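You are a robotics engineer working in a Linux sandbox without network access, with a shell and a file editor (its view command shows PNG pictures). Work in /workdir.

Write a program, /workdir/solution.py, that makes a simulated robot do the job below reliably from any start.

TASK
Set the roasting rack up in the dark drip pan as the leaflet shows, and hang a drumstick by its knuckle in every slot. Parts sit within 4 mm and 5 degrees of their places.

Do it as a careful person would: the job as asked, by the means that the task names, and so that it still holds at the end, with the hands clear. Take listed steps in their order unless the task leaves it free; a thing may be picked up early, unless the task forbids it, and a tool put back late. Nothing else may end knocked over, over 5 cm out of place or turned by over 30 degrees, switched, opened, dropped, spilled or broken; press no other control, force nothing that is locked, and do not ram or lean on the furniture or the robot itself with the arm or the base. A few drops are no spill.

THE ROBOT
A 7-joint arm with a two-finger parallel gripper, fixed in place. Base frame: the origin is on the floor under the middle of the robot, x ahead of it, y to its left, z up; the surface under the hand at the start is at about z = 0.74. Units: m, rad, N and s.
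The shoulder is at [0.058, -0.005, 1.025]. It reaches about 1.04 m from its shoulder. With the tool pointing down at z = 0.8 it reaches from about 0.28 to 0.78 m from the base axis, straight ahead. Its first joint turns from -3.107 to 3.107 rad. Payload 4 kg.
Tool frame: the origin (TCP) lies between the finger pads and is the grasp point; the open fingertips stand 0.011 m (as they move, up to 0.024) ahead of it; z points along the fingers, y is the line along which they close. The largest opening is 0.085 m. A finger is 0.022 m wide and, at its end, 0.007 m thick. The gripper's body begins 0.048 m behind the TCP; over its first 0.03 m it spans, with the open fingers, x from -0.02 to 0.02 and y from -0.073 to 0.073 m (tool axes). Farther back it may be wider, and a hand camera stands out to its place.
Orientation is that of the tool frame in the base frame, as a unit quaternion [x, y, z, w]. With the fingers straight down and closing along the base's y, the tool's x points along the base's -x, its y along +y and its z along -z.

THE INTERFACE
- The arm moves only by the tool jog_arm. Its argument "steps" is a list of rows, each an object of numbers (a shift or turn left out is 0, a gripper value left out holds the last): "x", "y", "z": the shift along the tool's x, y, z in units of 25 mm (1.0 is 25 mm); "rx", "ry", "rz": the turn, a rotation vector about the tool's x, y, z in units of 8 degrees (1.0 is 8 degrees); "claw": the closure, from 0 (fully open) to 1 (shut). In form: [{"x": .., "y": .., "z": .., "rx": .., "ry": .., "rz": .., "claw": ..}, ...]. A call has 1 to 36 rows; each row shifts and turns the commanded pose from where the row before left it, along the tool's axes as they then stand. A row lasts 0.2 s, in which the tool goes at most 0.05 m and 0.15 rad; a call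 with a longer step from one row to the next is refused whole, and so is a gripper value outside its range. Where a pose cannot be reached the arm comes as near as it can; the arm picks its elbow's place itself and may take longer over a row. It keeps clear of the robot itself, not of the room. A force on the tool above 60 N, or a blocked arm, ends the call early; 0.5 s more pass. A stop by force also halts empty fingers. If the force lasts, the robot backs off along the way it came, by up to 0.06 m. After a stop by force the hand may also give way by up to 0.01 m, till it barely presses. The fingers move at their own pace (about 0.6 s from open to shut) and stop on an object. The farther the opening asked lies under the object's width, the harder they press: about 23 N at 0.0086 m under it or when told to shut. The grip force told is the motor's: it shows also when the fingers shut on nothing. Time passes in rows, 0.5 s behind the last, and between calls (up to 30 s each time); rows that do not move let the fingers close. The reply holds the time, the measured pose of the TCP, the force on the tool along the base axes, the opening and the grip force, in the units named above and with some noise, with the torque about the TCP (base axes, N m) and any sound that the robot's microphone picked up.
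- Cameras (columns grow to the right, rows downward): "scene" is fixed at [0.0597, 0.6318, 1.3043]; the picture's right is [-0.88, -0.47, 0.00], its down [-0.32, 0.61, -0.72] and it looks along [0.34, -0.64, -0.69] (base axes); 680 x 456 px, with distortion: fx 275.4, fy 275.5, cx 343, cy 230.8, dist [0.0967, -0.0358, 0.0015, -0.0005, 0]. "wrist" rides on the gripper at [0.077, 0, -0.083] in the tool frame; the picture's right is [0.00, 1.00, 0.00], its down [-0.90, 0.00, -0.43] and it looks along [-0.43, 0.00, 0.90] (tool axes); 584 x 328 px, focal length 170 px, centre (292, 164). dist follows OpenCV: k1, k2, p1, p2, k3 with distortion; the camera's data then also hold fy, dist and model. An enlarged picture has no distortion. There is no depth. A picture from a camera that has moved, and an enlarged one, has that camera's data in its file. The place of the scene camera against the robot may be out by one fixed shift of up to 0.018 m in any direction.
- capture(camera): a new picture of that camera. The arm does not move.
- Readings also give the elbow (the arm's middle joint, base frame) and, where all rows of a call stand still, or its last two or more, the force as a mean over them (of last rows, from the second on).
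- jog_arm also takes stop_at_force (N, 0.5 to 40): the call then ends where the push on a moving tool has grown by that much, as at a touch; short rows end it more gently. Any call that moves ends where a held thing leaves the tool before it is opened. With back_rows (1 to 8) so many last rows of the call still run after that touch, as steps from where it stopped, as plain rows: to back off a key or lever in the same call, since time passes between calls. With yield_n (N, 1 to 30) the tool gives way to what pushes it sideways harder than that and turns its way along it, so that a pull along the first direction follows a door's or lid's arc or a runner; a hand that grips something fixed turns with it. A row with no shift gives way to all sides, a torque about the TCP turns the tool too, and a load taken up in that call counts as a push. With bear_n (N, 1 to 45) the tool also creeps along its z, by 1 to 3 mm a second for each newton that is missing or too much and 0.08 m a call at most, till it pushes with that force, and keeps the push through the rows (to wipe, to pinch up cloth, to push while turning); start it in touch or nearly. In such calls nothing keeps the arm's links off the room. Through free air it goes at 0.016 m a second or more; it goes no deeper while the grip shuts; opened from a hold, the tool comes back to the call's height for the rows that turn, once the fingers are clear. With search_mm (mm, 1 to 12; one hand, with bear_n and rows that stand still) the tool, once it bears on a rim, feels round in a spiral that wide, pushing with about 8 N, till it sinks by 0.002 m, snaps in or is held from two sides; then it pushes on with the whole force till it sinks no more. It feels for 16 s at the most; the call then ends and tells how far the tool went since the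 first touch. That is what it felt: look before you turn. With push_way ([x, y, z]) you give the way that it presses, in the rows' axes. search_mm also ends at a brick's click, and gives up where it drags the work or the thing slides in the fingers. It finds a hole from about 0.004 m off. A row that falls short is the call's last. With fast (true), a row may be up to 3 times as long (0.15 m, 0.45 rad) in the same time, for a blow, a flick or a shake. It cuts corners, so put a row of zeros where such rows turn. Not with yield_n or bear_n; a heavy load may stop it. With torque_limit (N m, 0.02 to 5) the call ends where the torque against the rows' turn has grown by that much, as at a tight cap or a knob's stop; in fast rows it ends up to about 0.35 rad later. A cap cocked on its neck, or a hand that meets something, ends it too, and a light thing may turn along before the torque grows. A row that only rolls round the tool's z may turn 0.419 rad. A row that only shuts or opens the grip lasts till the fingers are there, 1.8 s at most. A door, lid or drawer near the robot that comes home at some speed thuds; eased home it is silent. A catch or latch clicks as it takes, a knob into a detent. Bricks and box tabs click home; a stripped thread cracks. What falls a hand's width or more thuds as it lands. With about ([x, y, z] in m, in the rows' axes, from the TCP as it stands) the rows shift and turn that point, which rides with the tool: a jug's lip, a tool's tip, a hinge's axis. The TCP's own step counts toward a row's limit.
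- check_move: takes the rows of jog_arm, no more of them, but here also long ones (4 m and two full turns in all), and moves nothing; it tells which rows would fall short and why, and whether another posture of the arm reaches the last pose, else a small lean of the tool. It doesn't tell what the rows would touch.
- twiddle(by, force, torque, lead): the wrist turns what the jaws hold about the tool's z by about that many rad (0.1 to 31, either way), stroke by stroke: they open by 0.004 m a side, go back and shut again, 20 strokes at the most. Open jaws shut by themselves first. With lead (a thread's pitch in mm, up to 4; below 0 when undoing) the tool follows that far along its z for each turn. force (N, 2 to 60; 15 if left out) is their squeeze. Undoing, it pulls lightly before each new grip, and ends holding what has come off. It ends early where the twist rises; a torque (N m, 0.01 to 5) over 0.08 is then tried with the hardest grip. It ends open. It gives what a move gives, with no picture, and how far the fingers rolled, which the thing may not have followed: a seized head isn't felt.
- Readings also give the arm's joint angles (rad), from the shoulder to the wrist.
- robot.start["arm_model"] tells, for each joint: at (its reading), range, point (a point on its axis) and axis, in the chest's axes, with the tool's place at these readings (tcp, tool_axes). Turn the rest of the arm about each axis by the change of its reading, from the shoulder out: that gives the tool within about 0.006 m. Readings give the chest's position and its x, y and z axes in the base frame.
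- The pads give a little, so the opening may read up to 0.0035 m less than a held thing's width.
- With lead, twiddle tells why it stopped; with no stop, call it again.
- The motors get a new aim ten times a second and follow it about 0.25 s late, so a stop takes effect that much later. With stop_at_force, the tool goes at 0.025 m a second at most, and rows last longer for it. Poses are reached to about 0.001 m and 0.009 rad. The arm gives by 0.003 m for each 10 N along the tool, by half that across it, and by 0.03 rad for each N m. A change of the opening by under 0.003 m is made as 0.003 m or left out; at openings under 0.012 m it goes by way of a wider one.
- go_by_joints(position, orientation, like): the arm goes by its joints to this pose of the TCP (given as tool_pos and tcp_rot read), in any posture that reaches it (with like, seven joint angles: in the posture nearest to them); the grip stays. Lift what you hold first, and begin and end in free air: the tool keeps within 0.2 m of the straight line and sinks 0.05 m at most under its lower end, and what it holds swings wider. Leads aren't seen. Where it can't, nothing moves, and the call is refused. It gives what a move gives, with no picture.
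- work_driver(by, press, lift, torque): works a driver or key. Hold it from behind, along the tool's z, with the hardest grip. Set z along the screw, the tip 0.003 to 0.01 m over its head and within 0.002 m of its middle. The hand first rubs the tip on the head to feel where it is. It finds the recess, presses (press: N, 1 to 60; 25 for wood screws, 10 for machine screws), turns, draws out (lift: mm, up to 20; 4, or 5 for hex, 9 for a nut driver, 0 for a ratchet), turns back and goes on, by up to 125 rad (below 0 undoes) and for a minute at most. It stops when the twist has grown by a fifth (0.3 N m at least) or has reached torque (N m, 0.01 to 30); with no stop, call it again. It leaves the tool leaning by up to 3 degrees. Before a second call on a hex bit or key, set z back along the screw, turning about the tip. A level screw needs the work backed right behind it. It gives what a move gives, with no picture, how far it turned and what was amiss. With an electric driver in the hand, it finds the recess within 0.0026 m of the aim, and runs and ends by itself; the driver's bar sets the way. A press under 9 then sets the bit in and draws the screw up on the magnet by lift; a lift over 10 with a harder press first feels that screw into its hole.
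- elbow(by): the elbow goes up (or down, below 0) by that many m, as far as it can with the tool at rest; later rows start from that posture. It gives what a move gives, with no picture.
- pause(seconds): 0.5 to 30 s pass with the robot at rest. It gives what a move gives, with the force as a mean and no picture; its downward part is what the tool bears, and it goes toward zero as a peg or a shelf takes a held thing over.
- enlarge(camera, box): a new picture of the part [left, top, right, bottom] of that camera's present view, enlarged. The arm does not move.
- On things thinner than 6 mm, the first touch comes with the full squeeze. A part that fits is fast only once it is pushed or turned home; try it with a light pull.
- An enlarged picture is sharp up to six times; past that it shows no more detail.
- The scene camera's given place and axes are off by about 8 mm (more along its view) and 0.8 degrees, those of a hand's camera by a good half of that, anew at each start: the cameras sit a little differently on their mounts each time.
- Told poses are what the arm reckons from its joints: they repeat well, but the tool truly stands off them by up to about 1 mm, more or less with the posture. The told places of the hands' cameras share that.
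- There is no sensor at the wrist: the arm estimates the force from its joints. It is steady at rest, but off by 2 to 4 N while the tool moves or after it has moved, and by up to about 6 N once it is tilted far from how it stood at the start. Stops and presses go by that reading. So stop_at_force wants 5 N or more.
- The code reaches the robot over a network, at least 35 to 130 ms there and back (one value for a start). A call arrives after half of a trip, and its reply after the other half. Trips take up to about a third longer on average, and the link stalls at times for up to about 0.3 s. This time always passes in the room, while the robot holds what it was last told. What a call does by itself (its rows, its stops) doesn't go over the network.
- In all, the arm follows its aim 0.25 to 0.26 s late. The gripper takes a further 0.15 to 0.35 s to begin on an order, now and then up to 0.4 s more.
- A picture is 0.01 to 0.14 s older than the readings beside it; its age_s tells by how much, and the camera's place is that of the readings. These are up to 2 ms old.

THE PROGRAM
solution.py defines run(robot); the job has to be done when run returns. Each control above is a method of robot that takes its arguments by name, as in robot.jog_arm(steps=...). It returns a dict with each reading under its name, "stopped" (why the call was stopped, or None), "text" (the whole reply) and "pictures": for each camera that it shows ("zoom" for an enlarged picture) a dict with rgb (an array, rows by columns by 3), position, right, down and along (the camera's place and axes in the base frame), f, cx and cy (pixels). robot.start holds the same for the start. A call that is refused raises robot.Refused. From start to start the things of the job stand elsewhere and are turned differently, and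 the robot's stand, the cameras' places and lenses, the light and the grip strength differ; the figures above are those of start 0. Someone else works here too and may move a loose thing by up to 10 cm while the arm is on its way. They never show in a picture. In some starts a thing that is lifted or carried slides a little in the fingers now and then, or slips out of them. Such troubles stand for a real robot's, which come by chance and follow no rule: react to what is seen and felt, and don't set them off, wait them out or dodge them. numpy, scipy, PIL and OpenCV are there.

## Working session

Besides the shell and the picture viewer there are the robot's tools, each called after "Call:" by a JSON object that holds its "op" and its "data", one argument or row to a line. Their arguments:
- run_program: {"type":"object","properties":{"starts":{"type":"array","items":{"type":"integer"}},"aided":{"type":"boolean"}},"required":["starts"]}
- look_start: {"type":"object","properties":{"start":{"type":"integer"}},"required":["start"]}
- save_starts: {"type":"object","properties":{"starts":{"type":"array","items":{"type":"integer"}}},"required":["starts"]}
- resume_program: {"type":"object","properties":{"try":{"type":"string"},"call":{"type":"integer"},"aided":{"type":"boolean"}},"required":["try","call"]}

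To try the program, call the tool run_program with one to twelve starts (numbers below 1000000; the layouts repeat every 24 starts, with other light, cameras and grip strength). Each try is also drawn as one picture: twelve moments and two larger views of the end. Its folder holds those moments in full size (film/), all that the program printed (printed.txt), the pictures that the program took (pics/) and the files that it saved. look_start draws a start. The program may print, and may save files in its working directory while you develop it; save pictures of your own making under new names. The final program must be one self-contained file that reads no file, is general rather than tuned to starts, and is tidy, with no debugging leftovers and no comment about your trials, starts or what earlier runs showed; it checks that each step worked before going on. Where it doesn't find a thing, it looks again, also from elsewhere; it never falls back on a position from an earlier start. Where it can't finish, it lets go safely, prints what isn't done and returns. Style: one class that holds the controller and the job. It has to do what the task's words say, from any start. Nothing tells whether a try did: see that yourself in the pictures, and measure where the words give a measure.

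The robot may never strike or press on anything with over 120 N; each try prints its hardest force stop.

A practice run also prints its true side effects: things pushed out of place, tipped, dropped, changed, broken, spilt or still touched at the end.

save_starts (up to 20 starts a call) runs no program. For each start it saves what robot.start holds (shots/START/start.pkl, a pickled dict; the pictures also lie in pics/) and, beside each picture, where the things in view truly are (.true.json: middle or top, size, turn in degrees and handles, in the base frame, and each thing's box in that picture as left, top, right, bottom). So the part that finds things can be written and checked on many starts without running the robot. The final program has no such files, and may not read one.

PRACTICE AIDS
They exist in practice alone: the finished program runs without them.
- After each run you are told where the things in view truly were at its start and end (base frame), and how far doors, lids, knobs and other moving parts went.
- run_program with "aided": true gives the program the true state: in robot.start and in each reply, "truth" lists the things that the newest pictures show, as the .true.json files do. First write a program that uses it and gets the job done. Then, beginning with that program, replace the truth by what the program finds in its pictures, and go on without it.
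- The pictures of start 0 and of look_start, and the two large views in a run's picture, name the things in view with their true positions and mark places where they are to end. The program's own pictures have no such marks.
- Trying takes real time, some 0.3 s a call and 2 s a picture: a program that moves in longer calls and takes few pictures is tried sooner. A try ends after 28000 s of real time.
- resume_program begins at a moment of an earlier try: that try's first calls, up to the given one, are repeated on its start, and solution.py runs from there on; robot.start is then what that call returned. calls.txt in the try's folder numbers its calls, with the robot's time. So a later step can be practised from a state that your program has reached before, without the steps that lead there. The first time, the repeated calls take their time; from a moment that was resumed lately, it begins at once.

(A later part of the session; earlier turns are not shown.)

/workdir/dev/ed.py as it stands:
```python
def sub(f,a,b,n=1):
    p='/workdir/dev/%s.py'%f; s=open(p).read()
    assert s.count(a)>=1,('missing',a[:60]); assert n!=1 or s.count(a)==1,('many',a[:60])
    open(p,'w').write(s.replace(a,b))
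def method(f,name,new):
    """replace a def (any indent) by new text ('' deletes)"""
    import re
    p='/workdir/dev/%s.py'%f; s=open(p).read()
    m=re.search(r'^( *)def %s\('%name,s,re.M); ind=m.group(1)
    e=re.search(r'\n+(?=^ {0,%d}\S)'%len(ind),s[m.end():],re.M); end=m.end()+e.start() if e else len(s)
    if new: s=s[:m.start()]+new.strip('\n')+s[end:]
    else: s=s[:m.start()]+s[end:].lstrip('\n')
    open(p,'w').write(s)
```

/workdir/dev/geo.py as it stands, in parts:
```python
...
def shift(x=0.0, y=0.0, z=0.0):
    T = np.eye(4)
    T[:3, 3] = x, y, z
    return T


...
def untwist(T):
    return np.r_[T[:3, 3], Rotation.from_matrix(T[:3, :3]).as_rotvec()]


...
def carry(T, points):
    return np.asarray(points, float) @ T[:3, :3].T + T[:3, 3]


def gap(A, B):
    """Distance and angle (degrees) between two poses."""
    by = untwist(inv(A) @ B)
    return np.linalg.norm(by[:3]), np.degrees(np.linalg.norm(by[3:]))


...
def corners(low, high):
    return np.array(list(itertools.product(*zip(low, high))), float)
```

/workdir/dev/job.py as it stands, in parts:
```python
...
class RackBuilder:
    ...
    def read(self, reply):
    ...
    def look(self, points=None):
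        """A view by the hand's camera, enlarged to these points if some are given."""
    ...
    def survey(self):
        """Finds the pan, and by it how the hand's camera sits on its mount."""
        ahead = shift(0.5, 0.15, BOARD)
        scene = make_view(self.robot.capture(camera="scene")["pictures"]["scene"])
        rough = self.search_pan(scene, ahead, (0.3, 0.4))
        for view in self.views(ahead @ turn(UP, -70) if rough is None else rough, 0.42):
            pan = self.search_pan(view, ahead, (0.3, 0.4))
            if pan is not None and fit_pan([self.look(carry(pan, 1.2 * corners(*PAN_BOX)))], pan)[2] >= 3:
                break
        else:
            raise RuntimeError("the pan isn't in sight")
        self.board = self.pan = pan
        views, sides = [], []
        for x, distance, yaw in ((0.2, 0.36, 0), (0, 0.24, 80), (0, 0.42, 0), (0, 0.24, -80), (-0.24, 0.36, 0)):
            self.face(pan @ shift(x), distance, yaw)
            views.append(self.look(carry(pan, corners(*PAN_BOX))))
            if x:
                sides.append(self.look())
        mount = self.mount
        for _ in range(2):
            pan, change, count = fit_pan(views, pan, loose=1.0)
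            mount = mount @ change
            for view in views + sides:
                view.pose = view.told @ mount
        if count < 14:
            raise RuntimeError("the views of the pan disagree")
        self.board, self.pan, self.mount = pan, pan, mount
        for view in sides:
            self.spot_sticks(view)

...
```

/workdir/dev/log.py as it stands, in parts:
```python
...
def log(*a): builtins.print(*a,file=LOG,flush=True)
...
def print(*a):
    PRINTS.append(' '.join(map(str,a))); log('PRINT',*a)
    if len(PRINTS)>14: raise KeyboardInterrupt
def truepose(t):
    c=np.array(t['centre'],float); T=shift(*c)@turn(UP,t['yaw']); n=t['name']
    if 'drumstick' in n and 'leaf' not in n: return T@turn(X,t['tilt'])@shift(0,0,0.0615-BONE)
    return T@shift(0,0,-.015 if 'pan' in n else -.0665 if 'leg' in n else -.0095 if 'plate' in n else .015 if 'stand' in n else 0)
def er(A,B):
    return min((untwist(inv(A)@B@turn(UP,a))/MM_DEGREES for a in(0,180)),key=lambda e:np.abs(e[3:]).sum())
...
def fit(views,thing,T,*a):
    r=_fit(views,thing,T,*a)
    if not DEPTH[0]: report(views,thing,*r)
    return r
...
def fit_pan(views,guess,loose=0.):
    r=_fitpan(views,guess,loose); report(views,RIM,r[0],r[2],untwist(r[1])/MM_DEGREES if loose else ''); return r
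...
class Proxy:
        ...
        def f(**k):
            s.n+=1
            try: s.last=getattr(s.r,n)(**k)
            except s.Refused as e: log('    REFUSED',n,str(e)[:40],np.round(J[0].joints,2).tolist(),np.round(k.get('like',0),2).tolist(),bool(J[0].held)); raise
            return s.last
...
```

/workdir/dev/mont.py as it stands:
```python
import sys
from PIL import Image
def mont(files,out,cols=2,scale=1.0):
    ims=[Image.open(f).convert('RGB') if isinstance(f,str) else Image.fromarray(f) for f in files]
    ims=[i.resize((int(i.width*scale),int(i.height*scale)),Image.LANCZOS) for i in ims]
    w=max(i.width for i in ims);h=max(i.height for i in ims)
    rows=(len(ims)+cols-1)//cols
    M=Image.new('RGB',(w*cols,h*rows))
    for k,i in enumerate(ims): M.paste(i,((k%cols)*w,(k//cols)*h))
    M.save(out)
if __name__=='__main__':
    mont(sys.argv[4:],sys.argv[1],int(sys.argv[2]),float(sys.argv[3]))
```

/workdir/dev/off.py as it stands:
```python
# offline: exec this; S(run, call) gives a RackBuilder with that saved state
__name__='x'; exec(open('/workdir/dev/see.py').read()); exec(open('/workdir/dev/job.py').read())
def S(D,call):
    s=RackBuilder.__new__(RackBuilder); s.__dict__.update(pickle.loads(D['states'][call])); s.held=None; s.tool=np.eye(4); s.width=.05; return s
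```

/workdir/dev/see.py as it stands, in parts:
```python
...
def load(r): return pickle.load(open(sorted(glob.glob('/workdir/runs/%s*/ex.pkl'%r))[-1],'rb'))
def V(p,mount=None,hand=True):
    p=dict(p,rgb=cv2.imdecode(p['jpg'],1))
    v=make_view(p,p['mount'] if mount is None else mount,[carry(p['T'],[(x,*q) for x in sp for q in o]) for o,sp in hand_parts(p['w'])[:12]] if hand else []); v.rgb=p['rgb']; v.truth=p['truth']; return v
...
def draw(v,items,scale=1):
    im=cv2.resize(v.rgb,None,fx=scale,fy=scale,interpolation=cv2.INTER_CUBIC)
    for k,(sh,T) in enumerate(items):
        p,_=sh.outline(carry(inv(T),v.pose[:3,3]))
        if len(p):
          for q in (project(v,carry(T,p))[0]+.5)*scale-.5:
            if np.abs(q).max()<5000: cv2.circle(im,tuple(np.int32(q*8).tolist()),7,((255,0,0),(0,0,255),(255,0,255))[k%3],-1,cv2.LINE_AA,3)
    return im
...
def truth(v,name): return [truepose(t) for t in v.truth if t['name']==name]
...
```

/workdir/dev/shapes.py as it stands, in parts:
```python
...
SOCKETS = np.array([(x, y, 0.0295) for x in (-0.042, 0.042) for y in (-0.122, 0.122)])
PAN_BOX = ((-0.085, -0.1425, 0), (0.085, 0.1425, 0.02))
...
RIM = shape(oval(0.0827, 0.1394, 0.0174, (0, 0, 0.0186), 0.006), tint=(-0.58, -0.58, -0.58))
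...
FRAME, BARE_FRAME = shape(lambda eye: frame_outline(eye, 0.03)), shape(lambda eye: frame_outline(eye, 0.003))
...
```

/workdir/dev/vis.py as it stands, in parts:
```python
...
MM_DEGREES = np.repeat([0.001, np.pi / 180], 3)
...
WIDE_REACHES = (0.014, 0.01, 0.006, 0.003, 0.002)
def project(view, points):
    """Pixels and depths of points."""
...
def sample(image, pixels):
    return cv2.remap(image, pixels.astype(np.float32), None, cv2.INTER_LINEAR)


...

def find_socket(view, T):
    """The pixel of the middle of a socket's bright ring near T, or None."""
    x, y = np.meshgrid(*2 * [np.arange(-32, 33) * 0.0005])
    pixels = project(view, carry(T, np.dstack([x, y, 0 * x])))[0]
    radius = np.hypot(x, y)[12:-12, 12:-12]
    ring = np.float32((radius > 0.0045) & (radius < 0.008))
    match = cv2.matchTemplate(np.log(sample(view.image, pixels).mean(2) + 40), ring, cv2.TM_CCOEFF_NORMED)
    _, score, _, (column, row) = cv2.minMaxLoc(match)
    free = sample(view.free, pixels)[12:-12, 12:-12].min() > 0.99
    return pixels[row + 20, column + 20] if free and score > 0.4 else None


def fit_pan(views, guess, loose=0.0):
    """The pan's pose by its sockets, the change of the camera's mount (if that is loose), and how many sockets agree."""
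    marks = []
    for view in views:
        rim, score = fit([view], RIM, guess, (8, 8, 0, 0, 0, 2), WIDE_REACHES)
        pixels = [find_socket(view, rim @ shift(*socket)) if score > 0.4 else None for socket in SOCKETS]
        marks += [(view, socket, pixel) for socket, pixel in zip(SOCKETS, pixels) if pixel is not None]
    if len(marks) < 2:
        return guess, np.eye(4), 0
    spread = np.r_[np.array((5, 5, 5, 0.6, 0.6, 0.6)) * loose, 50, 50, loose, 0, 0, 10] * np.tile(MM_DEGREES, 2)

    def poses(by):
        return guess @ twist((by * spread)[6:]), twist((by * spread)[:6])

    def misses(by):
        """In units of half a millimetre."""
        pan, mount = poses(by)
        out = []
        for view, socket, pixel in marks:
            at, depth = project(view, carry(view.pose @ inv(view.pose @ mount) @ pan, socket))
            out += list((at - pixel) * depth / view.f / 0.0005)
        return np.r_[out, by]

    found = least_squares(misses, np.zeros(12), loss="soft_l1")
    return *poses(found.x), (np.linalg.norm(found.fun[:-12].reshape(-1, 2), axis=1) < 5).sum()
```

```bash
cd /workdir; head -30 runs/025_start29/log.txt; echo ----; head -14 runs/025_start31/log.txt; echo; cat runs/025_start27/log.txt | cut -c1-150 | head -120
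```

```text
survey [] t=0 call=0
    fit - RIM search_pan 0.67 [518.5 234.1 752. ] 
    fit 0 RIM search_pan 0.77 [-1.3 12.8  0.   0.   0.  -0.2] 
    fit 1 RIM survey 0.00 [-1.3 12.8  0.   0.   0.  -0.2] 
    fit 2 RIM search_pan 0.82 [ 2.3 -6.5  0.   0.   0.  -0.3] 
    fit 3 RIM survey 2.00 [ 0.1 -6.3  0.   0.   0.  -0.8] 
    fit 4 RIM search_pan 0.87 [-4.  -1.8  0.   0.   0.  -0.2] 
    fit 5 RIM survey 0.00 [-3.2  0.7  0.   0.   0.  -0.4] 
    fit 6 RIM search_pan 0.85 [-1.8 -4.6  0.   0.   0.  -0.3] 
    fit 7 RIM survey 2.00 [-1.7 -4.1  0.   0.   0.  -0.4] 
PRINT Trouble with pan: the pan isn't in sight
recover [] t=32 call=13
survey [] t=32 call=13
    fit - RIM search_pan 0.63 [511.1 241.9 752. ] 
    fit 8 RIM search_pan 0.79 [-1.6 -5.6  0.   0.   0.  -0.3] 
    fit 9 RIM survey 2.00 [-1.4 -5.   0.   0.   0.  -0.4] 
    fit 10 RIM search_pan 0.79 [ 1.6 -6.8  0.   0.   0.  -0.2] 
    fit 11 RIM survey 2.00 [-0.4 -6.5  0.   0.   0.  -0.8] 
    fit 12 RIM search_pan 0.84 [-4.4 -1.6  0.   0.   0.  -0. ] 
    fit 13 RIM survey 0.00 [-3.5  0.6  0.   0.   0.  -0.3] 
    fit 14 RIM search_pan 0.84 [-2.1 -4.2  0.   0.   0.  -0.4] 
    fit 15 RIM survey 2.00 [-1.7 -4.1  0.   0.   0.  -0.3] 
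PRINT Trouble with pan: the pan isn't in sight
recover [] t=56 call=26
survey [] t=56 call=26
    fit - RIM search_pan 0.63 [511.2 242.  752. ] 
    fit 16 RIM search_pan 0.76 [-1.3 -6.   0.   0.   0.  -0.3] 
    fit 17 RIM survey 2.00 [-1.2 -5.1  0.   0.   0.  -0.4] 
    fit 18 RIM search_pan 0.83 [ 2.2 -6.6  0.   0.   0.  -0.4] 
    fit 19 RIM survey 2.00 [-0.4 -6.5  0.   0.   0.  -0.9] 
----
survey [] t=0 call=0
    fit - RIM search_pan 0.57 [536.9 315.3 752. ] 
    fit 0 RIM search_pan 0.66 [-2.5 -4.4  0.   0.   0.  -0.2] 
    fit 1 RIM survey 2.00 [-2.  -3.2  0.   0.   0.   0.5] 
    fit 2 RIM search_pan 0.80 [-1.8 -4.2  0.   0.   0.   0.2] 
    fit 3 RIM survey 0.00 [-2.7 -1.7  0.   0.   0.   0.5] 
    fit 4 RIM search_pan 0.84 [-3.5 -1.6  0.   0.   0.   0.7] 
    fit 5 RIM survey 0.00 [-2.2  0.5  0.   0.   0.   0.5] 
    fit 6 RIM search_pan 0.85 [-3.  -2.5  0.   0.   0.   0.5] 
    fit 7 RIM survey 2.00 [-2.7 -2.4  0.   0.   0.   0.5] 
PRINT Trouble with pan: the pan isn't in sight
recover [] t=25 call=13
survey [] t=25 call=13
    fit - RIM search_pan 0.53 [550.9 328.9 752. ] 

survey [] t=0 call=0
    fit - RIM search_pan 0.90 [550.9 360.8 752. ] 
    fit 0 RIM search_pan 0.78 [ 2.9 -0.4  0.   0.   0.  -0.2] 
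    fit 1 RIM survey 4.00 [ 3.  -1.1  0.   0.   0.   0.1] 
    fit 7 RIM survey 20.00 [-0.1 -0.   0.1  0.   0.   0. ] [-0.3  1.1  2.6  0.4 -0.4 -0.1]
    fit 7 RIM survey 20.00 [-0.1 -0.   0.1  0.   0.  -0. ] [0.  0.1 0.  0.  0.  0. ]
    sticks 3 4 true 8 [427, 414, 422, 419, 1, 1, 1, 0]
    sticks 8 8 true 8 [1, 1, 1, 1, 1, 1, 1, 0]
set_frame [1.0] t=27 call=16
pick_frame [1.0] t=27 call=16
    fit 9 STAND spot_stand 0.79 [ 0.9  0.5  0.1  0.   0.  -0.1] 
    fit 9 FRAME fit_frame 0.81 [ 0.2  2.2 -0.4  2.  -0.  -0.2] 
    fit 9 FRAME fit_frame 0.68 [ 0.7  2.2 -0.4  2.2 -0.  -0.1] 
    hold 4 [350. -10.   5.]
    fit 10 STAND spot_stand 0.83 [-0.2  1.   0.1  0.   0.  -0. ] 
    fit 10 FRAME fit_frame 0.37 [-0.8  2.8 -0.4  2.9 -0.  -0. ] 
    fit 10 FRAME fit_frame 0.68 [-0.9  2.5 -0.4 -2.5  0.   0. ] 
    took w 23.6 F 38.8
seat_frame [1.0] t=57 call=26
    fit 11 BARE_FRAME measure_frame 0.79 [-2.3  5.8  0.   0.5 -0.5  5.1] 
    fit 12 RIM hold_over_pan 0.88 [ 1.  -1.2  0.1  0.   0.  -0.4] 
    STOP 64.9 stopped in row 5: the force on the tool changed by as much as was asked; the commanded pose now lies on the row's line, as far along as 
    fit 13 BARE_FRAME measure_frame 0.80 [-3.8  5.9  0.6 -0.1  0.1  4.7] 
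    fit 14 RIM hold_over_pan 0.75 [ 0.4 -0.7  0.1  0.   0.  -0.3] 
    STOP 71.7 stopped in row 5: the force on the tool changed by as much as was asked; the commanded pose now lies on the row's line, as far along as 
    fit 15 BARE_FRAME measure_frame 0.77 [-4.   6.9 -0.1 -0.2  0.2  4.6] 
    fit 16 RIM hold_over_pan 0.76 [ 0.6 -1.1  0.1  0.   0.  -0.3] 
    STOP 78.6 stopped in row 5: the force on the tool changed by as much as was asked; the commanded pose now lies on the row's line, as far along as 
    fit 17 BARE_FRAME measure_frame 0.80 [-4.1  7.6  0.1  0.   0.1  5.8] 
    fit 18 RIM hold_over_pan 0.77 [ 0.8 -1.1  0.1  0.   0.  -0.2] 
    STOP 85.4 stopped in row 5: the force on the tool changed by as much as was asked; the commanded pose now lies on the row's line, as far along as 
    fit 19 BARE_FRAME measure_frame 0.73 [-3.8  9.9 -0.1  0.1 -0.   2.2] 
    fit 20 RIM hold_over_pan 0.84 [ 1.  -1.7  0.1  0.   0.  -0.4] 
    STOP 92.1 stopped in row 5: the force on the tool changed by as much as was asked; the commanded pose now lies on the row's line, as far along as 
    fit 21 BARE_FRAME measure_frame 0.71 [-4.4  8.5 -0.   0.2  0.2  5.9] 
    fit 22 RIM hold_over_pan 0.79 [ 0.7 -1.6  0.1  0.   0.  -0.4] 
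    fit 23 RIM spot_pan 0.83 [-0.3  0.3  0.1  0.   0.  -0.3] 
    fit 23 RIM spot_pan 4.00 [-0.1  0.3  0.1  0.   0.  -0. ] 
    fit 23 FRAME fit_frame 0.25 [-5.3 12.3 -0.4 -2.7 -0.1  5. ] 
    fit 23 FRAME fit_frame 0.31 [  15.1 -231.1   -0.4    2.     0.1    5.1] 
    fit 24 RIM spot_pan 0.96 [-0.2 -0.2  0.1  0.   0.  -0.2] 
    fit 24 RIM spot_pan 4.00 [-0.3 -0.3  0.1  0.   0.   0.1] 
    fit 24 FRAME fit_frame 0.31 [-6.7 11.3 -0.4  3.   0.1  5.2] 
    fit 24 FRAME fit_frame 0.38 [  15.9 -231.    -0.4    1.     0.     5.1] 
    fit 25 RIM spot_pan 0.88 [0.3 0.1 0.1 0.  0.  0. ] 
    fit 25 RIM spot_pan 4.00 [-0.3  0.5  0.1  0.   0.   0.1] 
    fit 25 FRAME fit_frame 0.36 [-6.7 12.4 -0.4 -3.  -0.1  5.2] 
    fit 25 FRAME fit_frame 0.44 [  15.8 -230.6   -0.4   -1.9   -0.1    5.1] 
    fit 26 RIM spot_pan 0.82 [ 0.   0.5  0.1  0.   0.  -0. ] 
    fit 26 RIM spot_pan 4.00 [-0.2  0.   0.1  0.   0.  -0.1] 
    fit 26 FRAME fit_frame 0.26 [-5.6 11.9 -0.4  2.3  0.1  5. ] 
    fit 26 FRAME fit_frame 0.40 [  15.2 -230.9   -0.4   -2.2   -0.1    5. ] 
PRINT Trouble with far: the pan or a frame in it isn't in sight
recover [] t=122 call=79
    fit 27 RIM spot_pan 0.83 [ 0.3  0.3  0.1  0.   0.  -0.3] 
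    fit 27 RIM spot_pan 4.00 [ 0.3  0.2  0.1  0.   0.  -0.1] 
    fit 27 FRAME fit_frame 0.22 [-4.6 12.2 -0.4 -2.7 -0.1  4.8] 
    fit 27 FRAME fit_frame 0.36 [  15.6 -231.1   -0.4    2.3    0.1    5. ] 
set_frame [1.0] t=124 call=81
pick_frame [1.0] t=124 call=81
    fit 28 STAND spot_stand 0.80 [ 0.5  0.3  0.1  0.   0.  -0. ] 
    fit 28 FRAME fit_frame 0.83 [-0.2  2.  -0.4  1.9  0.  -0.1] 
    fit 28 FRAME fit_frame 0.29 [ -0.3 -78.   -0.4  -0.4   0.   -0. ] 
    fit 29 STAND spot_stand 0.85 [ 0.1  0.3  0.1  0.   0.  -0.3] 
    fit 29 FRAME fit_frame 0.90 [-0.3  2.2 -0.4  1.9 -0.  -0.3] 
    fit 29 FRAME fit_frame 0.35 [ -0.7 -78.1  -0.4  -0.6   0.   -0.3] 
    fit 30 STAND spot_stand 0.85 [1.  0.4 0.1 0.  0.  0.2] 
    fit 30 FRAME fit_frame 0.84 [ 0.1  2.4 -0.4  1.9  0.   0.1] 
    fit 30 FRAME fit_frame 0.24 [  0.3 -77.8  -0.4  -0.6  -0.    0.2] 
    fit 31 STAND spot_stand 0.84 [ 0.6 -0.3  0.1  0.   0.  -0.2] 
    fit 31 FRAME fit_frame 0.79 [-0.1  1.7 -0.4  1.5 -0.  -0.2] 
    fit 31 FRAME fit_frame 0.25 [ -0.3 -78.5  -0.4  -1.5   0.   -0.2] 
    sticks 32 8 true 8 [1, 1, 1, 1, 1, 1, 1, 1]
    fit 32 BARE_FRAME find_fallen_frame 0.47 [-129.   -78.4    9.1   42.8  -68.6  -58.3] 
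    sticks 33 8 true 8 [1, 1, 1, 1, 1, 2, 2, 0]
    fit 33 BARE_FRAME find_fallen_frame 0.44 [209.  -27.6  30.5 -91.6  -0.6  -0.7] 
    sticks 34 8 true 8 [1, 1, 1, 1, 1, 1, 1, 1]
    fit 34 BARE_FRAME find_fallen_frame 0.47 [ 155.9 -107.3    8.9   45.8   65.7   58.5] 
    sticks 35 8 true 8 [1, 1, 1, 1, 1, 1, 1, 1]
    fit 35 BARE_FRAME find_fallen_frame 0.56 [-49.1 -79.    4.5 -80.7 -10.7 -15. ] 
    sticks 36 8 true 8 [1, 1, 1, 1, 1, 1, 1, 0]
    fit 36 BARE_FRAME find_fallen_frame 0.56 [-35.  -57.3  -0.5 -52.7  71.5 -56.5] 
    sticks 37 8 true 8 [1, 1, 1, 1, 2, 1, 1, 3]
    fit 37 BARE_FRAME find_fallen_frame 0.59 [161.9 -58.5  31.1  61.4 100.4  47.1] 
    sticks 38 8 true 8 [1, 1, 1, 1, 2, 1, 1, 1]
    fit 38 BARE_FRAME find_fallen_frame 0.51 [170.8 -38.4   8.4  48.3  73.2  64.7] 
    sticks 39 8 true 8 [1, 1, 1, 1, 2, 3, 2, 1]
    fit 39 BARE_FRAME find_fallen_frame 0.73 [-40.7 -53.8  47.2 -67.8  76.6 -58.5] 
    fit 43 BARE_FRAME find_fallen_frame 0.43 [-40.  -51.2  28.6 -64.9  71.8 -64.9] 
    fit 43 BARE_FRAME find_fallen_frame 0.39 [-39.6 -50.9  20.9  67.1  67.1  70.5] 
    fit 43 BARE_FRAME find_fallen_frame 0.39 [-39.6 -50.9  20.7  66.9  67.2  70.4] 
    sticks 44 8 true 8 [0, 1, 0, 0, 1, 1, 1, 0]
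    fit 44 BARE_FRAME find_fallen_frame 0.47 [-159.5  -44.    -0.3   67.7   67.2   67.7] 
    sticks 45 8 true 8 [1, 1, 1, 0, 1, 1, 1, 0]
    fit 45 BARE_FRAME find_fallen_frame 0.51 [-208.1  -60.6    4.4  -72.7   67.4  -64.1] 
    sticks 46 8 true 8 [1, 0, 1, 1, 1, 1, 1, 0]
    fit 46 BARE_FRAME find_fallen_frame 0.49 [-221.6 -130.1   50.7   58.5   83.6   54.9] 
    sticks 47 8 true 8 [0, 0, 0, 0, 1, 1, 1, 0]
    fit 47 BARE_FRAME find_fallen_frame 0.52 [ 29.5 -80.   32.2 -92.7  -9.9  -4.7] 
    hold 4 [350.  70.   5.]
    fit 48 STAND spot_stand 0.92 [-0.4 -0.   0.1  0.   0.  -0. ] 
    fit 48 FRAME fit_frame 0.53 [-1.6  1.5 -0.4 -2.3  0.   0. ] 
    fit 48 FRAME fit_frame 0.22 [ -1.4 -78.2  -0.4  -2.1   0.   -0. ] 
    took w 23.6 F 38.3
seat_frame [1.0] t=273 call=129
    fit 49 BARE_FRAME measure_frame 0.77 [-2.8  5.8  0.3  0.3 -0.5  5.7] 
    fit 50 RIM hold_over_pan 0.79 [ 0.5 -1.   0.1  0.   0.  -0.3] 
    STOP 283.2 stopped in row 5: the force on the tool changed by as much as was asked; the commanded pose now lies on the row's line, as far along as
    fit 51 BARE_FRAME measure_frame 0.76 [-3.4  5.7  0.2 -0.  -0.2  5.5] 
    fit 52 RIM hold_over_pan 0.67 [ 0.3 -1.3  0.1  0.   0.  -0.3] 
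    STOP 290.2 stopped in row 5: the force on the tool changed by as much as was asked; the commanded pose now lies on the row's line, as far along as
    fit 53 BARE_FRAME measure_frame 0.74 [-3.1  9.8  0.3  0.1  0.2  0.7] 
    fit 54 RIM hold_over_pan 0.68 [ 0.8 -1.7  0.1  0.   0.  -0.3] 
    fit 55 RIM spot_pan 0.78 [ 0.2  0.2  0.1  0.   0.  -0.1] 
    fit 55 RIM spot_pan 4.00 [-0.1 -0.1  0.1  0.   0.   0.1] 
    fit 55 FRAME fit_frame 0.31 [-6.1  9.4  0.6  1.4  0.  -0. ] 
    fit 55 FRAME fit_frame 0.35 [  -6.4 -234.7    0.6    2.    -0.     0.2] 
    fit 56 RIM spot_pan 0.92 [-0.5  0.2  0.1  0.   0.  -0.2] 
    fit 56 RIM spot_pan 4.00 [-0.6  0.1  0.1  0.   0.   0.1] 
    fit 56 FRAME fit_frame 0.36 [-6.2  9.5  0.6 -2.5 -0.   0. ] 
```

```bash
cd /workdir; python dev/see.py 025_start29 3 1 0 1 2 025_start31:0 1 2
```

```text
(no output)
```

View /workdir/m1.png

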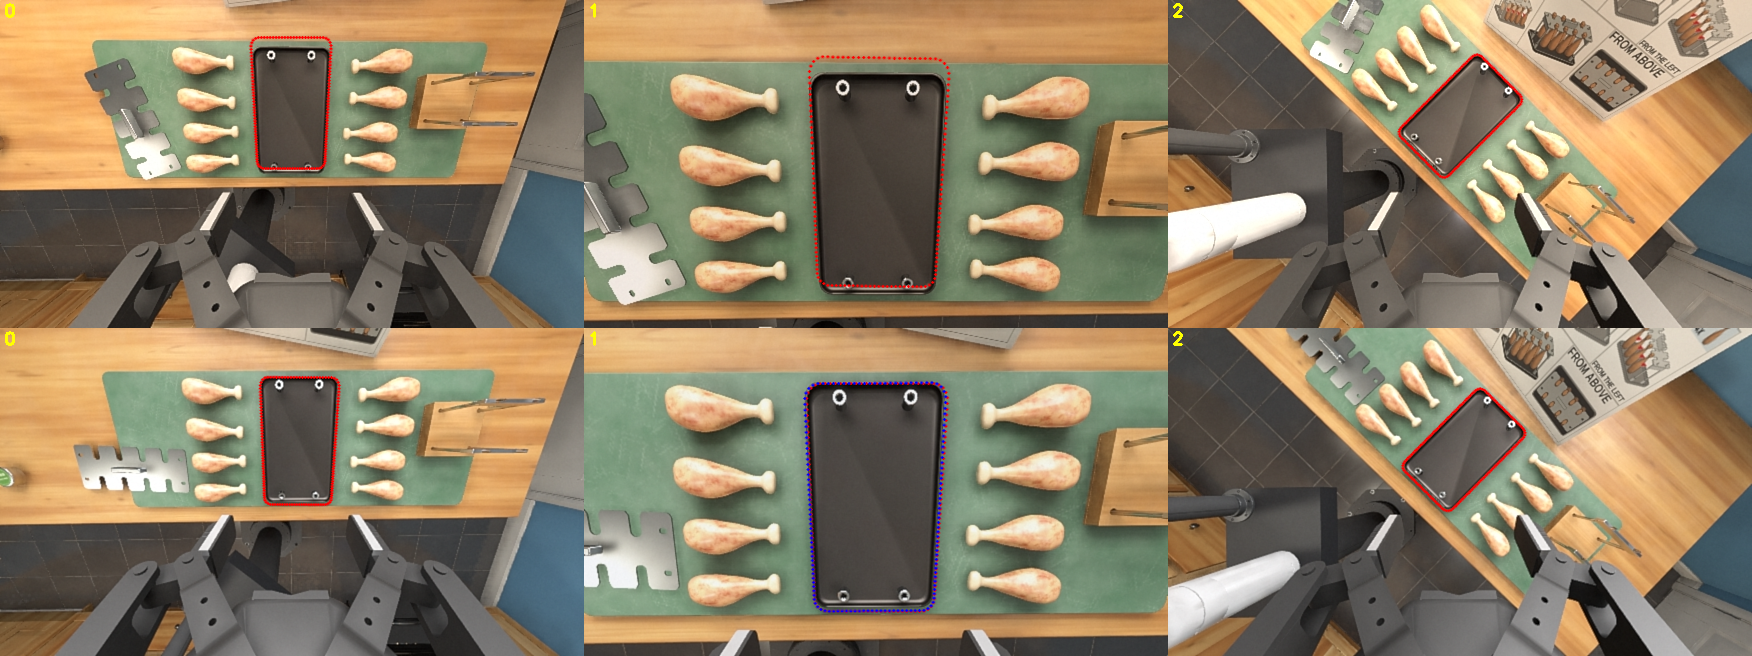

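```bash
cd /workdir; cat > dev/so.py <<'E'
exec(open('/workdir/dev/off.py').read())
ims=[]
for r in ('025_start29','025_start31'):
  D=load(r)
  for k in (1,3,5,7):
    v=V(D['pics'][k]); P=truth(v,'dark drip pan')[0]
    rim,sc=fit([v],RIM,P,(8,8,0,0,0,2),WIDE_REACHES); out=[]
    for s in SOCKETS:
        x, y = np.meshgrid(*2 * [np.arange(-32, 33) * 0.0005])
        pixels = project(v, carry(rim@shift(*s), np.dstack([x, y, 0 * x])))[0]
        radius = np.hypot(x, y)[12:-12, 12:-12]
        ring = np.float32((radius > 0.0045) & (radius < 0.008))
        im=sample(v.image,pixels)
        match = cv2.matchTemplate(np.log(im.mean(2) + 40), ring, cv2.TM_CCOEFF_NORMED)
        _, score, _, (c, ro) = cv2.minMaxLoc(match); out.append('%.2f(%d,%d)'%(score,c-12,ro-12))
        im=cv2.resize(np.uint8(im),None,fx=2,fy=2); cv2.circle(im,(2*c+40,2*ro+40),2,(255,0,0),-1); ims.append(im)
    print(r,k,'%.2f'%sc,er(P,rim)[:2],*out,fit_pan([v],rim)[2],fit_pan([v],rim,1.0)[2])
mont(ims,'/workdir/m1.png',8,1)
E
python dev/so.py
```

```text
025_start29 1 0.52 [ 0.51 -4.91] 0.63(1,12) 0.84(-3,-1) 0.60(-4,12) 0.83(-7,-1) 2 4
025_start29 3 0.51 [ 0.14 -7.43] 0.35(-12,2) 0.80(8,2) 0.42(-2,12) 0.80(3,0) 2 2
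025_start29 5 0.57 [-1.65 -1.96] 0.71(0,12) 0.80(-2,-1) 0.75(-5,12) 0.77(-6,0) 0 4
025_start29 7 0.63 [-1.28 -4.37] 0.67(3,11) 0.85(-1,-1) 0.69(-1,12) 0.84(-5,0) 2 4
025_start31 1 0.50 [-0.79 -3.7 ] 0.40(0,12) 0.83(-3,0) 0.36(-5,12) 0.82(-8,0) 2 2
025_start31 3 0.50 [-0.43 -4.43] 0.59(0,12) 0.79(-4,-1) 0.47(-5,12) 0.78(-8,0) 0 4
025_start31 5 0.52 [-0.94 -2.46] 0.60(2,12) 0.77(-3,-1) 0.56(-3,12) 0.76(-8,0) 0 4
025_start31 7 0.53 [-1.64 -2.99] 0.61(1,12) 0.85(-1,0) 0.57(-4,12) 0.85(-5,0) 2 4
```

View /workdir/m1.png

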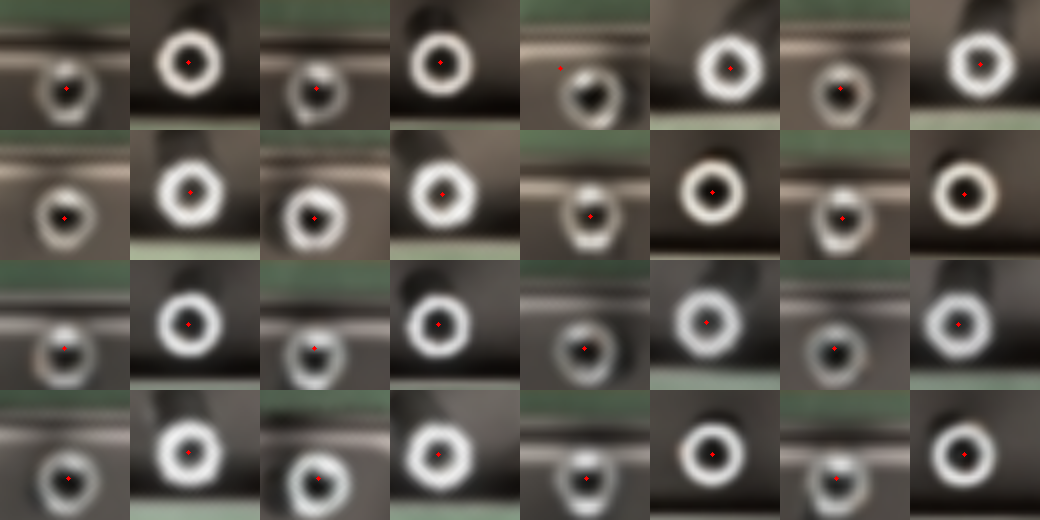

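```bash
cd /workdir; cat > /tmp/e.py <<'E'
import sys; sys.path.insert(0,'/workdir/dev')
from ed import *
method('vis','find_socket','''
def find_socket(view, T, reach):
    """The pixel of the middle of a socket's bright ring within reach (mm) of T, or None."""
    border = int(2 * reach)
    x, y = np.meshgrid(*2 * [np.arange(-20 - border, 21 + border) * 0.0005])
    pixels = project(view, carry(T, np.dstack([x, y, 0 * x])))[0]
    radius = np.hypot(x, y)[border:-border, border:-border]
    ring = np.float32((radius > 0.0045) & (radius < 0.008))
    match = cv2.matchTemplate(np.log(sample(view.image, pixels).mean(2) + 40), ring, cv2.TM_CCOEFF_NORMED)
    _, score, _, (column, row) = cv2.minMaxLoc(match)
    free = sample(view.free, pixels)[row:row + 41, column:column + 41].min() > 0.99
    return pixels[row + 20, column + 20] if free and score > 0.4 else None
''')
sub('vis','''fit([view], RIM, guess, (8, 8, 0, 0, 0, 2), WIDE_REACHES)
        pixels = [find_socket(view, rim @ shift(*socket)) if''','''fit([view], RIM, guess, (8, 8, 8 * loose, 0, 0, 2), WIDE_REACHES)
        pixels = [find_socket(view, rim @ shift(*socket), 6 + 5 * loose) if''')
sub('job','''fit_pan([self.look(carry(pan, 1.2 * corners(*PAN_BOX)))], pan)[2] >= 3''','''fit_pan([self.look(carry(pan, 1.2 * corners(*PAN_BOX)))], pan, loose=1.0)[2] >= 3''')
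E
python /tmp/e.py; cat > dev/so.py <<'E'
exec(open('/workdir/dev/off.py').read())
for d in sorted(glob.glob('/workdir/runs/02[2-5]*/ex.pkl')):
  D=pickle.load(open(d,'rb')); out=[]
  for k,p in enumerate(D['pics'][:9]):
    if p['who']=='survey' and p['f']>200:
        v=V(p,np.eye(4)); g=[T for j,n,T,s in D['fits'] if n=='RIM' and j<=k][-1]
        out.append(fit_pan([v],g,1.0)[2])
  print(d.split('/')[-2],*out)
E
python dev/so.py; python dev/see.py 025_start27 3 1 10 11 13 19 21 23
```

```text
022_start0 4 4 4 4 4
022_start3 4 4 4 4 4
022_start4 4 4 4 4 4
022_start5 4 4 4 4 4
022_start6 4 4 4 4 4
022_start8 4 4 4 4 4
024_start24 4 4 4 4 4
024_start25
024_start26 4 4 4 4 4
024_start28 4 4 4 4 4
024_start29
024_start30 4 4 4 4 4
024_start31
024_start32 4 4 4 4 4
024_start33 4 4 4 4 4
025_start24 4 4 4 4 4 4
025_start25 4 4 4 4 4 4
025_start27 4 4 4 4 4 4
025_start29 4 4 4 4
025_start31 4 4 4 4
025_start34 4 4 4 4 4 4
```

View /workdir/m1.png

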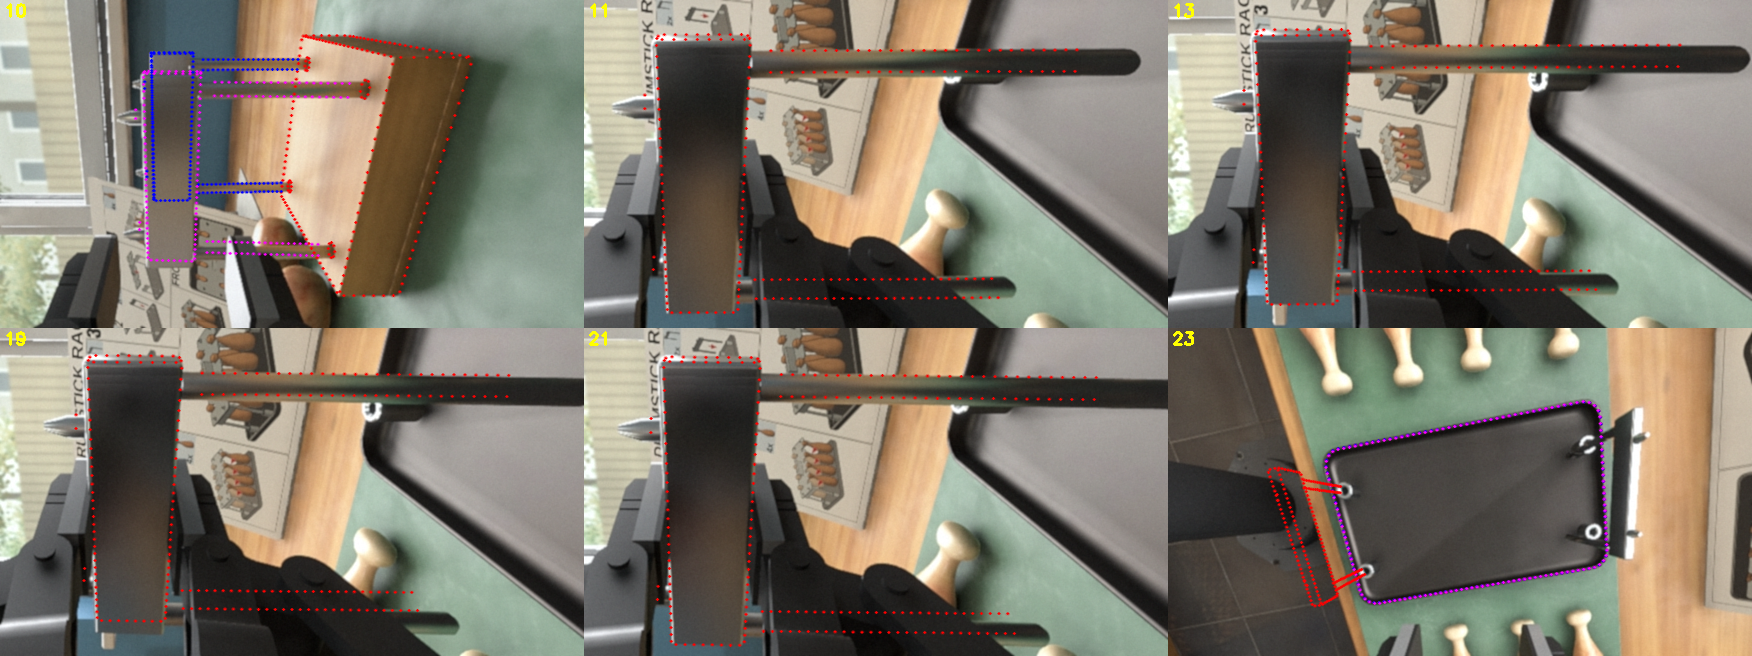

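```bash
cd /workdir; grep -v "fit_frame\|sticks \|spot_pan\|spot_stand" runs/025_start24/log.txt | cut -c1-140 | head -70
```

```text
survey [] t=0 call=0
    fit - RIM search_pan 0.64 [500.6 185.5 752. ] 
    fit 0 RIM search_pan 0.52 [ 6.   9.4  0.   0.   0.  -1. ] 
    fit 1 RIM survey 4.00 [ 5.8  8.1  0.   0.   0.  -0.6] 
    fit 7 RIM survey 20.00 [ 0.2  1.5  0.1  0.   0.  -0.4] [-5.1  3.4  5.4 -0.2  0.1 -0.1]
    fit 7 RIM survey 20.00 [ 0.2  1.2  0.1  0.   0.  -0.4] [-0.2 -0.1  0.2 -0.   0.   0. ]
set_frame [1.0] t=27 call=16
pick_frame [1.0] t=27 call=16
    hold 0 [351.  70.   5.]
    took w 6.8 F 28.8
seat_frame [1.0] t=55 call=25
DROP steel leg frame 0.8040356939119773 [ 34.   30.6 169.4]
PRINT drop [212. 110.  32.] 117
PRINT Trouble with far: 
recover [] t=63 call=31
    MOVED steel leg frame [0.741, 0.106, 0.784] 121.0 117
set_frame [1.0] t=66 call=33
pick_frame [1.0] t=66 call=33
    fit 16 BARE_FRAME find_fallen_frame 0.57 [107.3  62.   34.7 -73.1  72.8 -65.2] 
    fit 17 BARE_FRAME find_fallen_frame 0.52 [-119.5   -2.2   12.2  -44.8  -59.8   58. ] 
    fit 18 BARE_FRAME find_fallen_frame 0.78 [ -10.3  -73.5   64.2 -103.9   15.5    5.5] 
    fit 22 BARE_FRAME find_fallen_frame 0.55 [  -2.2  -60.4   92.3 -115.9    0.5   -1.6] 
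    fit 22 BARE_FRAME find_fallen_frame 0.60 [  -1.5  -59.7   94.4 -117.1   -0.2   -1.4] 
    fit 22 BARE_FRAME find_fallen_frame 0.57 [  -1.7  -59.5   94.8 -117.4   -0.5   -1.7] 
    hold 86 [227. 167.  60.]
    fit 23 BARE_FRAME pick_frame 0.50 [  -3.4  -60.1   95.5 -117.    -1.6   -3.1] 
    took w 6.8 F 28.3
put_down [0.13] t=146 call=62
    STOP 153.9 stopped in row 13: the force on the tool changed by as much as was asked; the commanded pose now lies on the row's line, as f
PRINT Trouble with far: it lay badly and has been laid down anew
recover [] t=157 call=66
    MOVED steel leg frame [0.519, 0.18, 0.759] 133.0 90
set_frame [1.0] t=161 call=68
pick_frame [1.0] t=161 call=68
    fit 29 BARE_FRAME find_fallen_frame 0.98 [ -0.2 -67.4  68.8 -89.9   0.4  -0. ] 
    fit 33 BARE_FRAME find_fallen_frame 0.53 [ -0.7 -66.9  62.7 -88.8  -1.4  -2. ] 
    fit 33 BARE_FRAME find_fallen_frame 0.50 [ -0.9 -66.9  63.5 -89.4  -0.9  -1.8] 
    fit 33 BARE_FRAME find_fallen_frame 0.49 [ -0.9 -66.9  63.9 -89.6  -0.9  -1.8] 
    hold 4 [ 6. 71.  4.]
    fit 34 BARE_FRAME pick_frame 0.67 [ -1.9 -67.   63.3 -89.6  -0.2  -0.9] 
    STOP 222.7 stopped in row 4: the force on the tool changed by as much as was asked; the commanded pose now lies on the row's line, as fa
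    took w 23.9 F 28.6
seat_frame [1.0] t=226 call=95
PRINT Trouble with far: there is no free way
recover [] t=226 call=95
set_frame [1.0] t=229 call=98
seat_frame [1.0] t=229 call=98
PRINT Trouble with far: there is no free way
recover [] t=229 call=98
set_frame [1.0] t=230 call=101
seat_frame [1.0] t=230 call=101
PRINT Trouble with far: there is no free way
put_down [] t=231 call=102
PRINT FAILED
END t=239 calls=106 pics=37 real=182 cpu=44
```

```bash
cd /workdir; grep -h "BARE_FRAME measure_frame\|hold [0-9]\|took" runs/025_start25/log.txt runs/025_start34/log.txt | cut -c1-100; cat > /tmp/a.py <<'E'
exec(open('/workdir/dev/off.py').read())
ims=[]
for r,k in (('025_start27',11),('025_start27',19)):
    D=load(r); v=V(D['pics'][k]); T=[T for j,n,T,s in D['fits'] if j==k][0]
    t=min([t for t in v.truth if 'leg' in t['name']],key=lambda t:gap(truepose(t),T)[0]); print(t, untwist(D['pics'][k]['mount'])/MM_DEGREES)
    v.rgb=np.uint8(v.rgb*(0.6+0.4*v.free[...,None]))
    ims.append(draw(v,[(BARE_FRAME,T),(BARE_FRAME,truepose(t))],1.6))
mont(ims,'/workdir/m1.png',2,1)
E
python /tmp/a.py
```

```text
    hold 0 [350.  70.   5.]
    took w 6.8 F 40.3
    hold 0 [350. -10.   5.]
    took w 6.8 F 39.2
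    hold 22 [ -65. -102.   18.]
    took w 23.9 F 39.7
    fit 44 BARE_FRAME measure_frame 0.71 [ 1.4 -2.7  0.1 -1.2  0.3  0.3] 
    took w 12.1 F 40.1
    took w 12.1 F 40.2
    hold 0 [351.  69.   5.]
    took w 6.6 F 30.0
    hold 0 [350. -10.   5.]
    took w 6.6 F 29.6
    hold 10 [86.  2. 14.]
    took w 24.6 F 29.7
    fit 28 BARE_FRAME measure_frame 0.61 [0.2 1.  0.9 1.  0.1 0.1] 
    fit 31 BARE_FRAME measure_frame 0.71 [ 1.5  1.7  0.6  0.2 -0.1 -4.7] 
    fit 33 BARE_FRAME measure_frame 0.67 [-0.5 -1.4  0.8  0.3 -0.2  0.8] 
    took w 12.1 F 29.3
    took w 12.1 F 29.8
{'name': 'steel leg frame', 'centre': [0.532, 0.388, 0.879], 'size': [0.098, 0.007, 0.133], 'yaw': -46.0, 'tilt': 1, 'foot_top_z': [0.812, 0.946]} [-0.28  1.24  2.63  0.41 -0.35 -0.06]
{'name': 'steel leg frame', 'centre': [0.53, 0.382, 0.878], 'size': [0.098, 0.007, 0.133], 'yaw': -51.0, 'tilt': 1, 'foot_top_z': [0.811, 0.945]} [-0.28  1.24  2.63  0.41 -0.35 -0.06]
```

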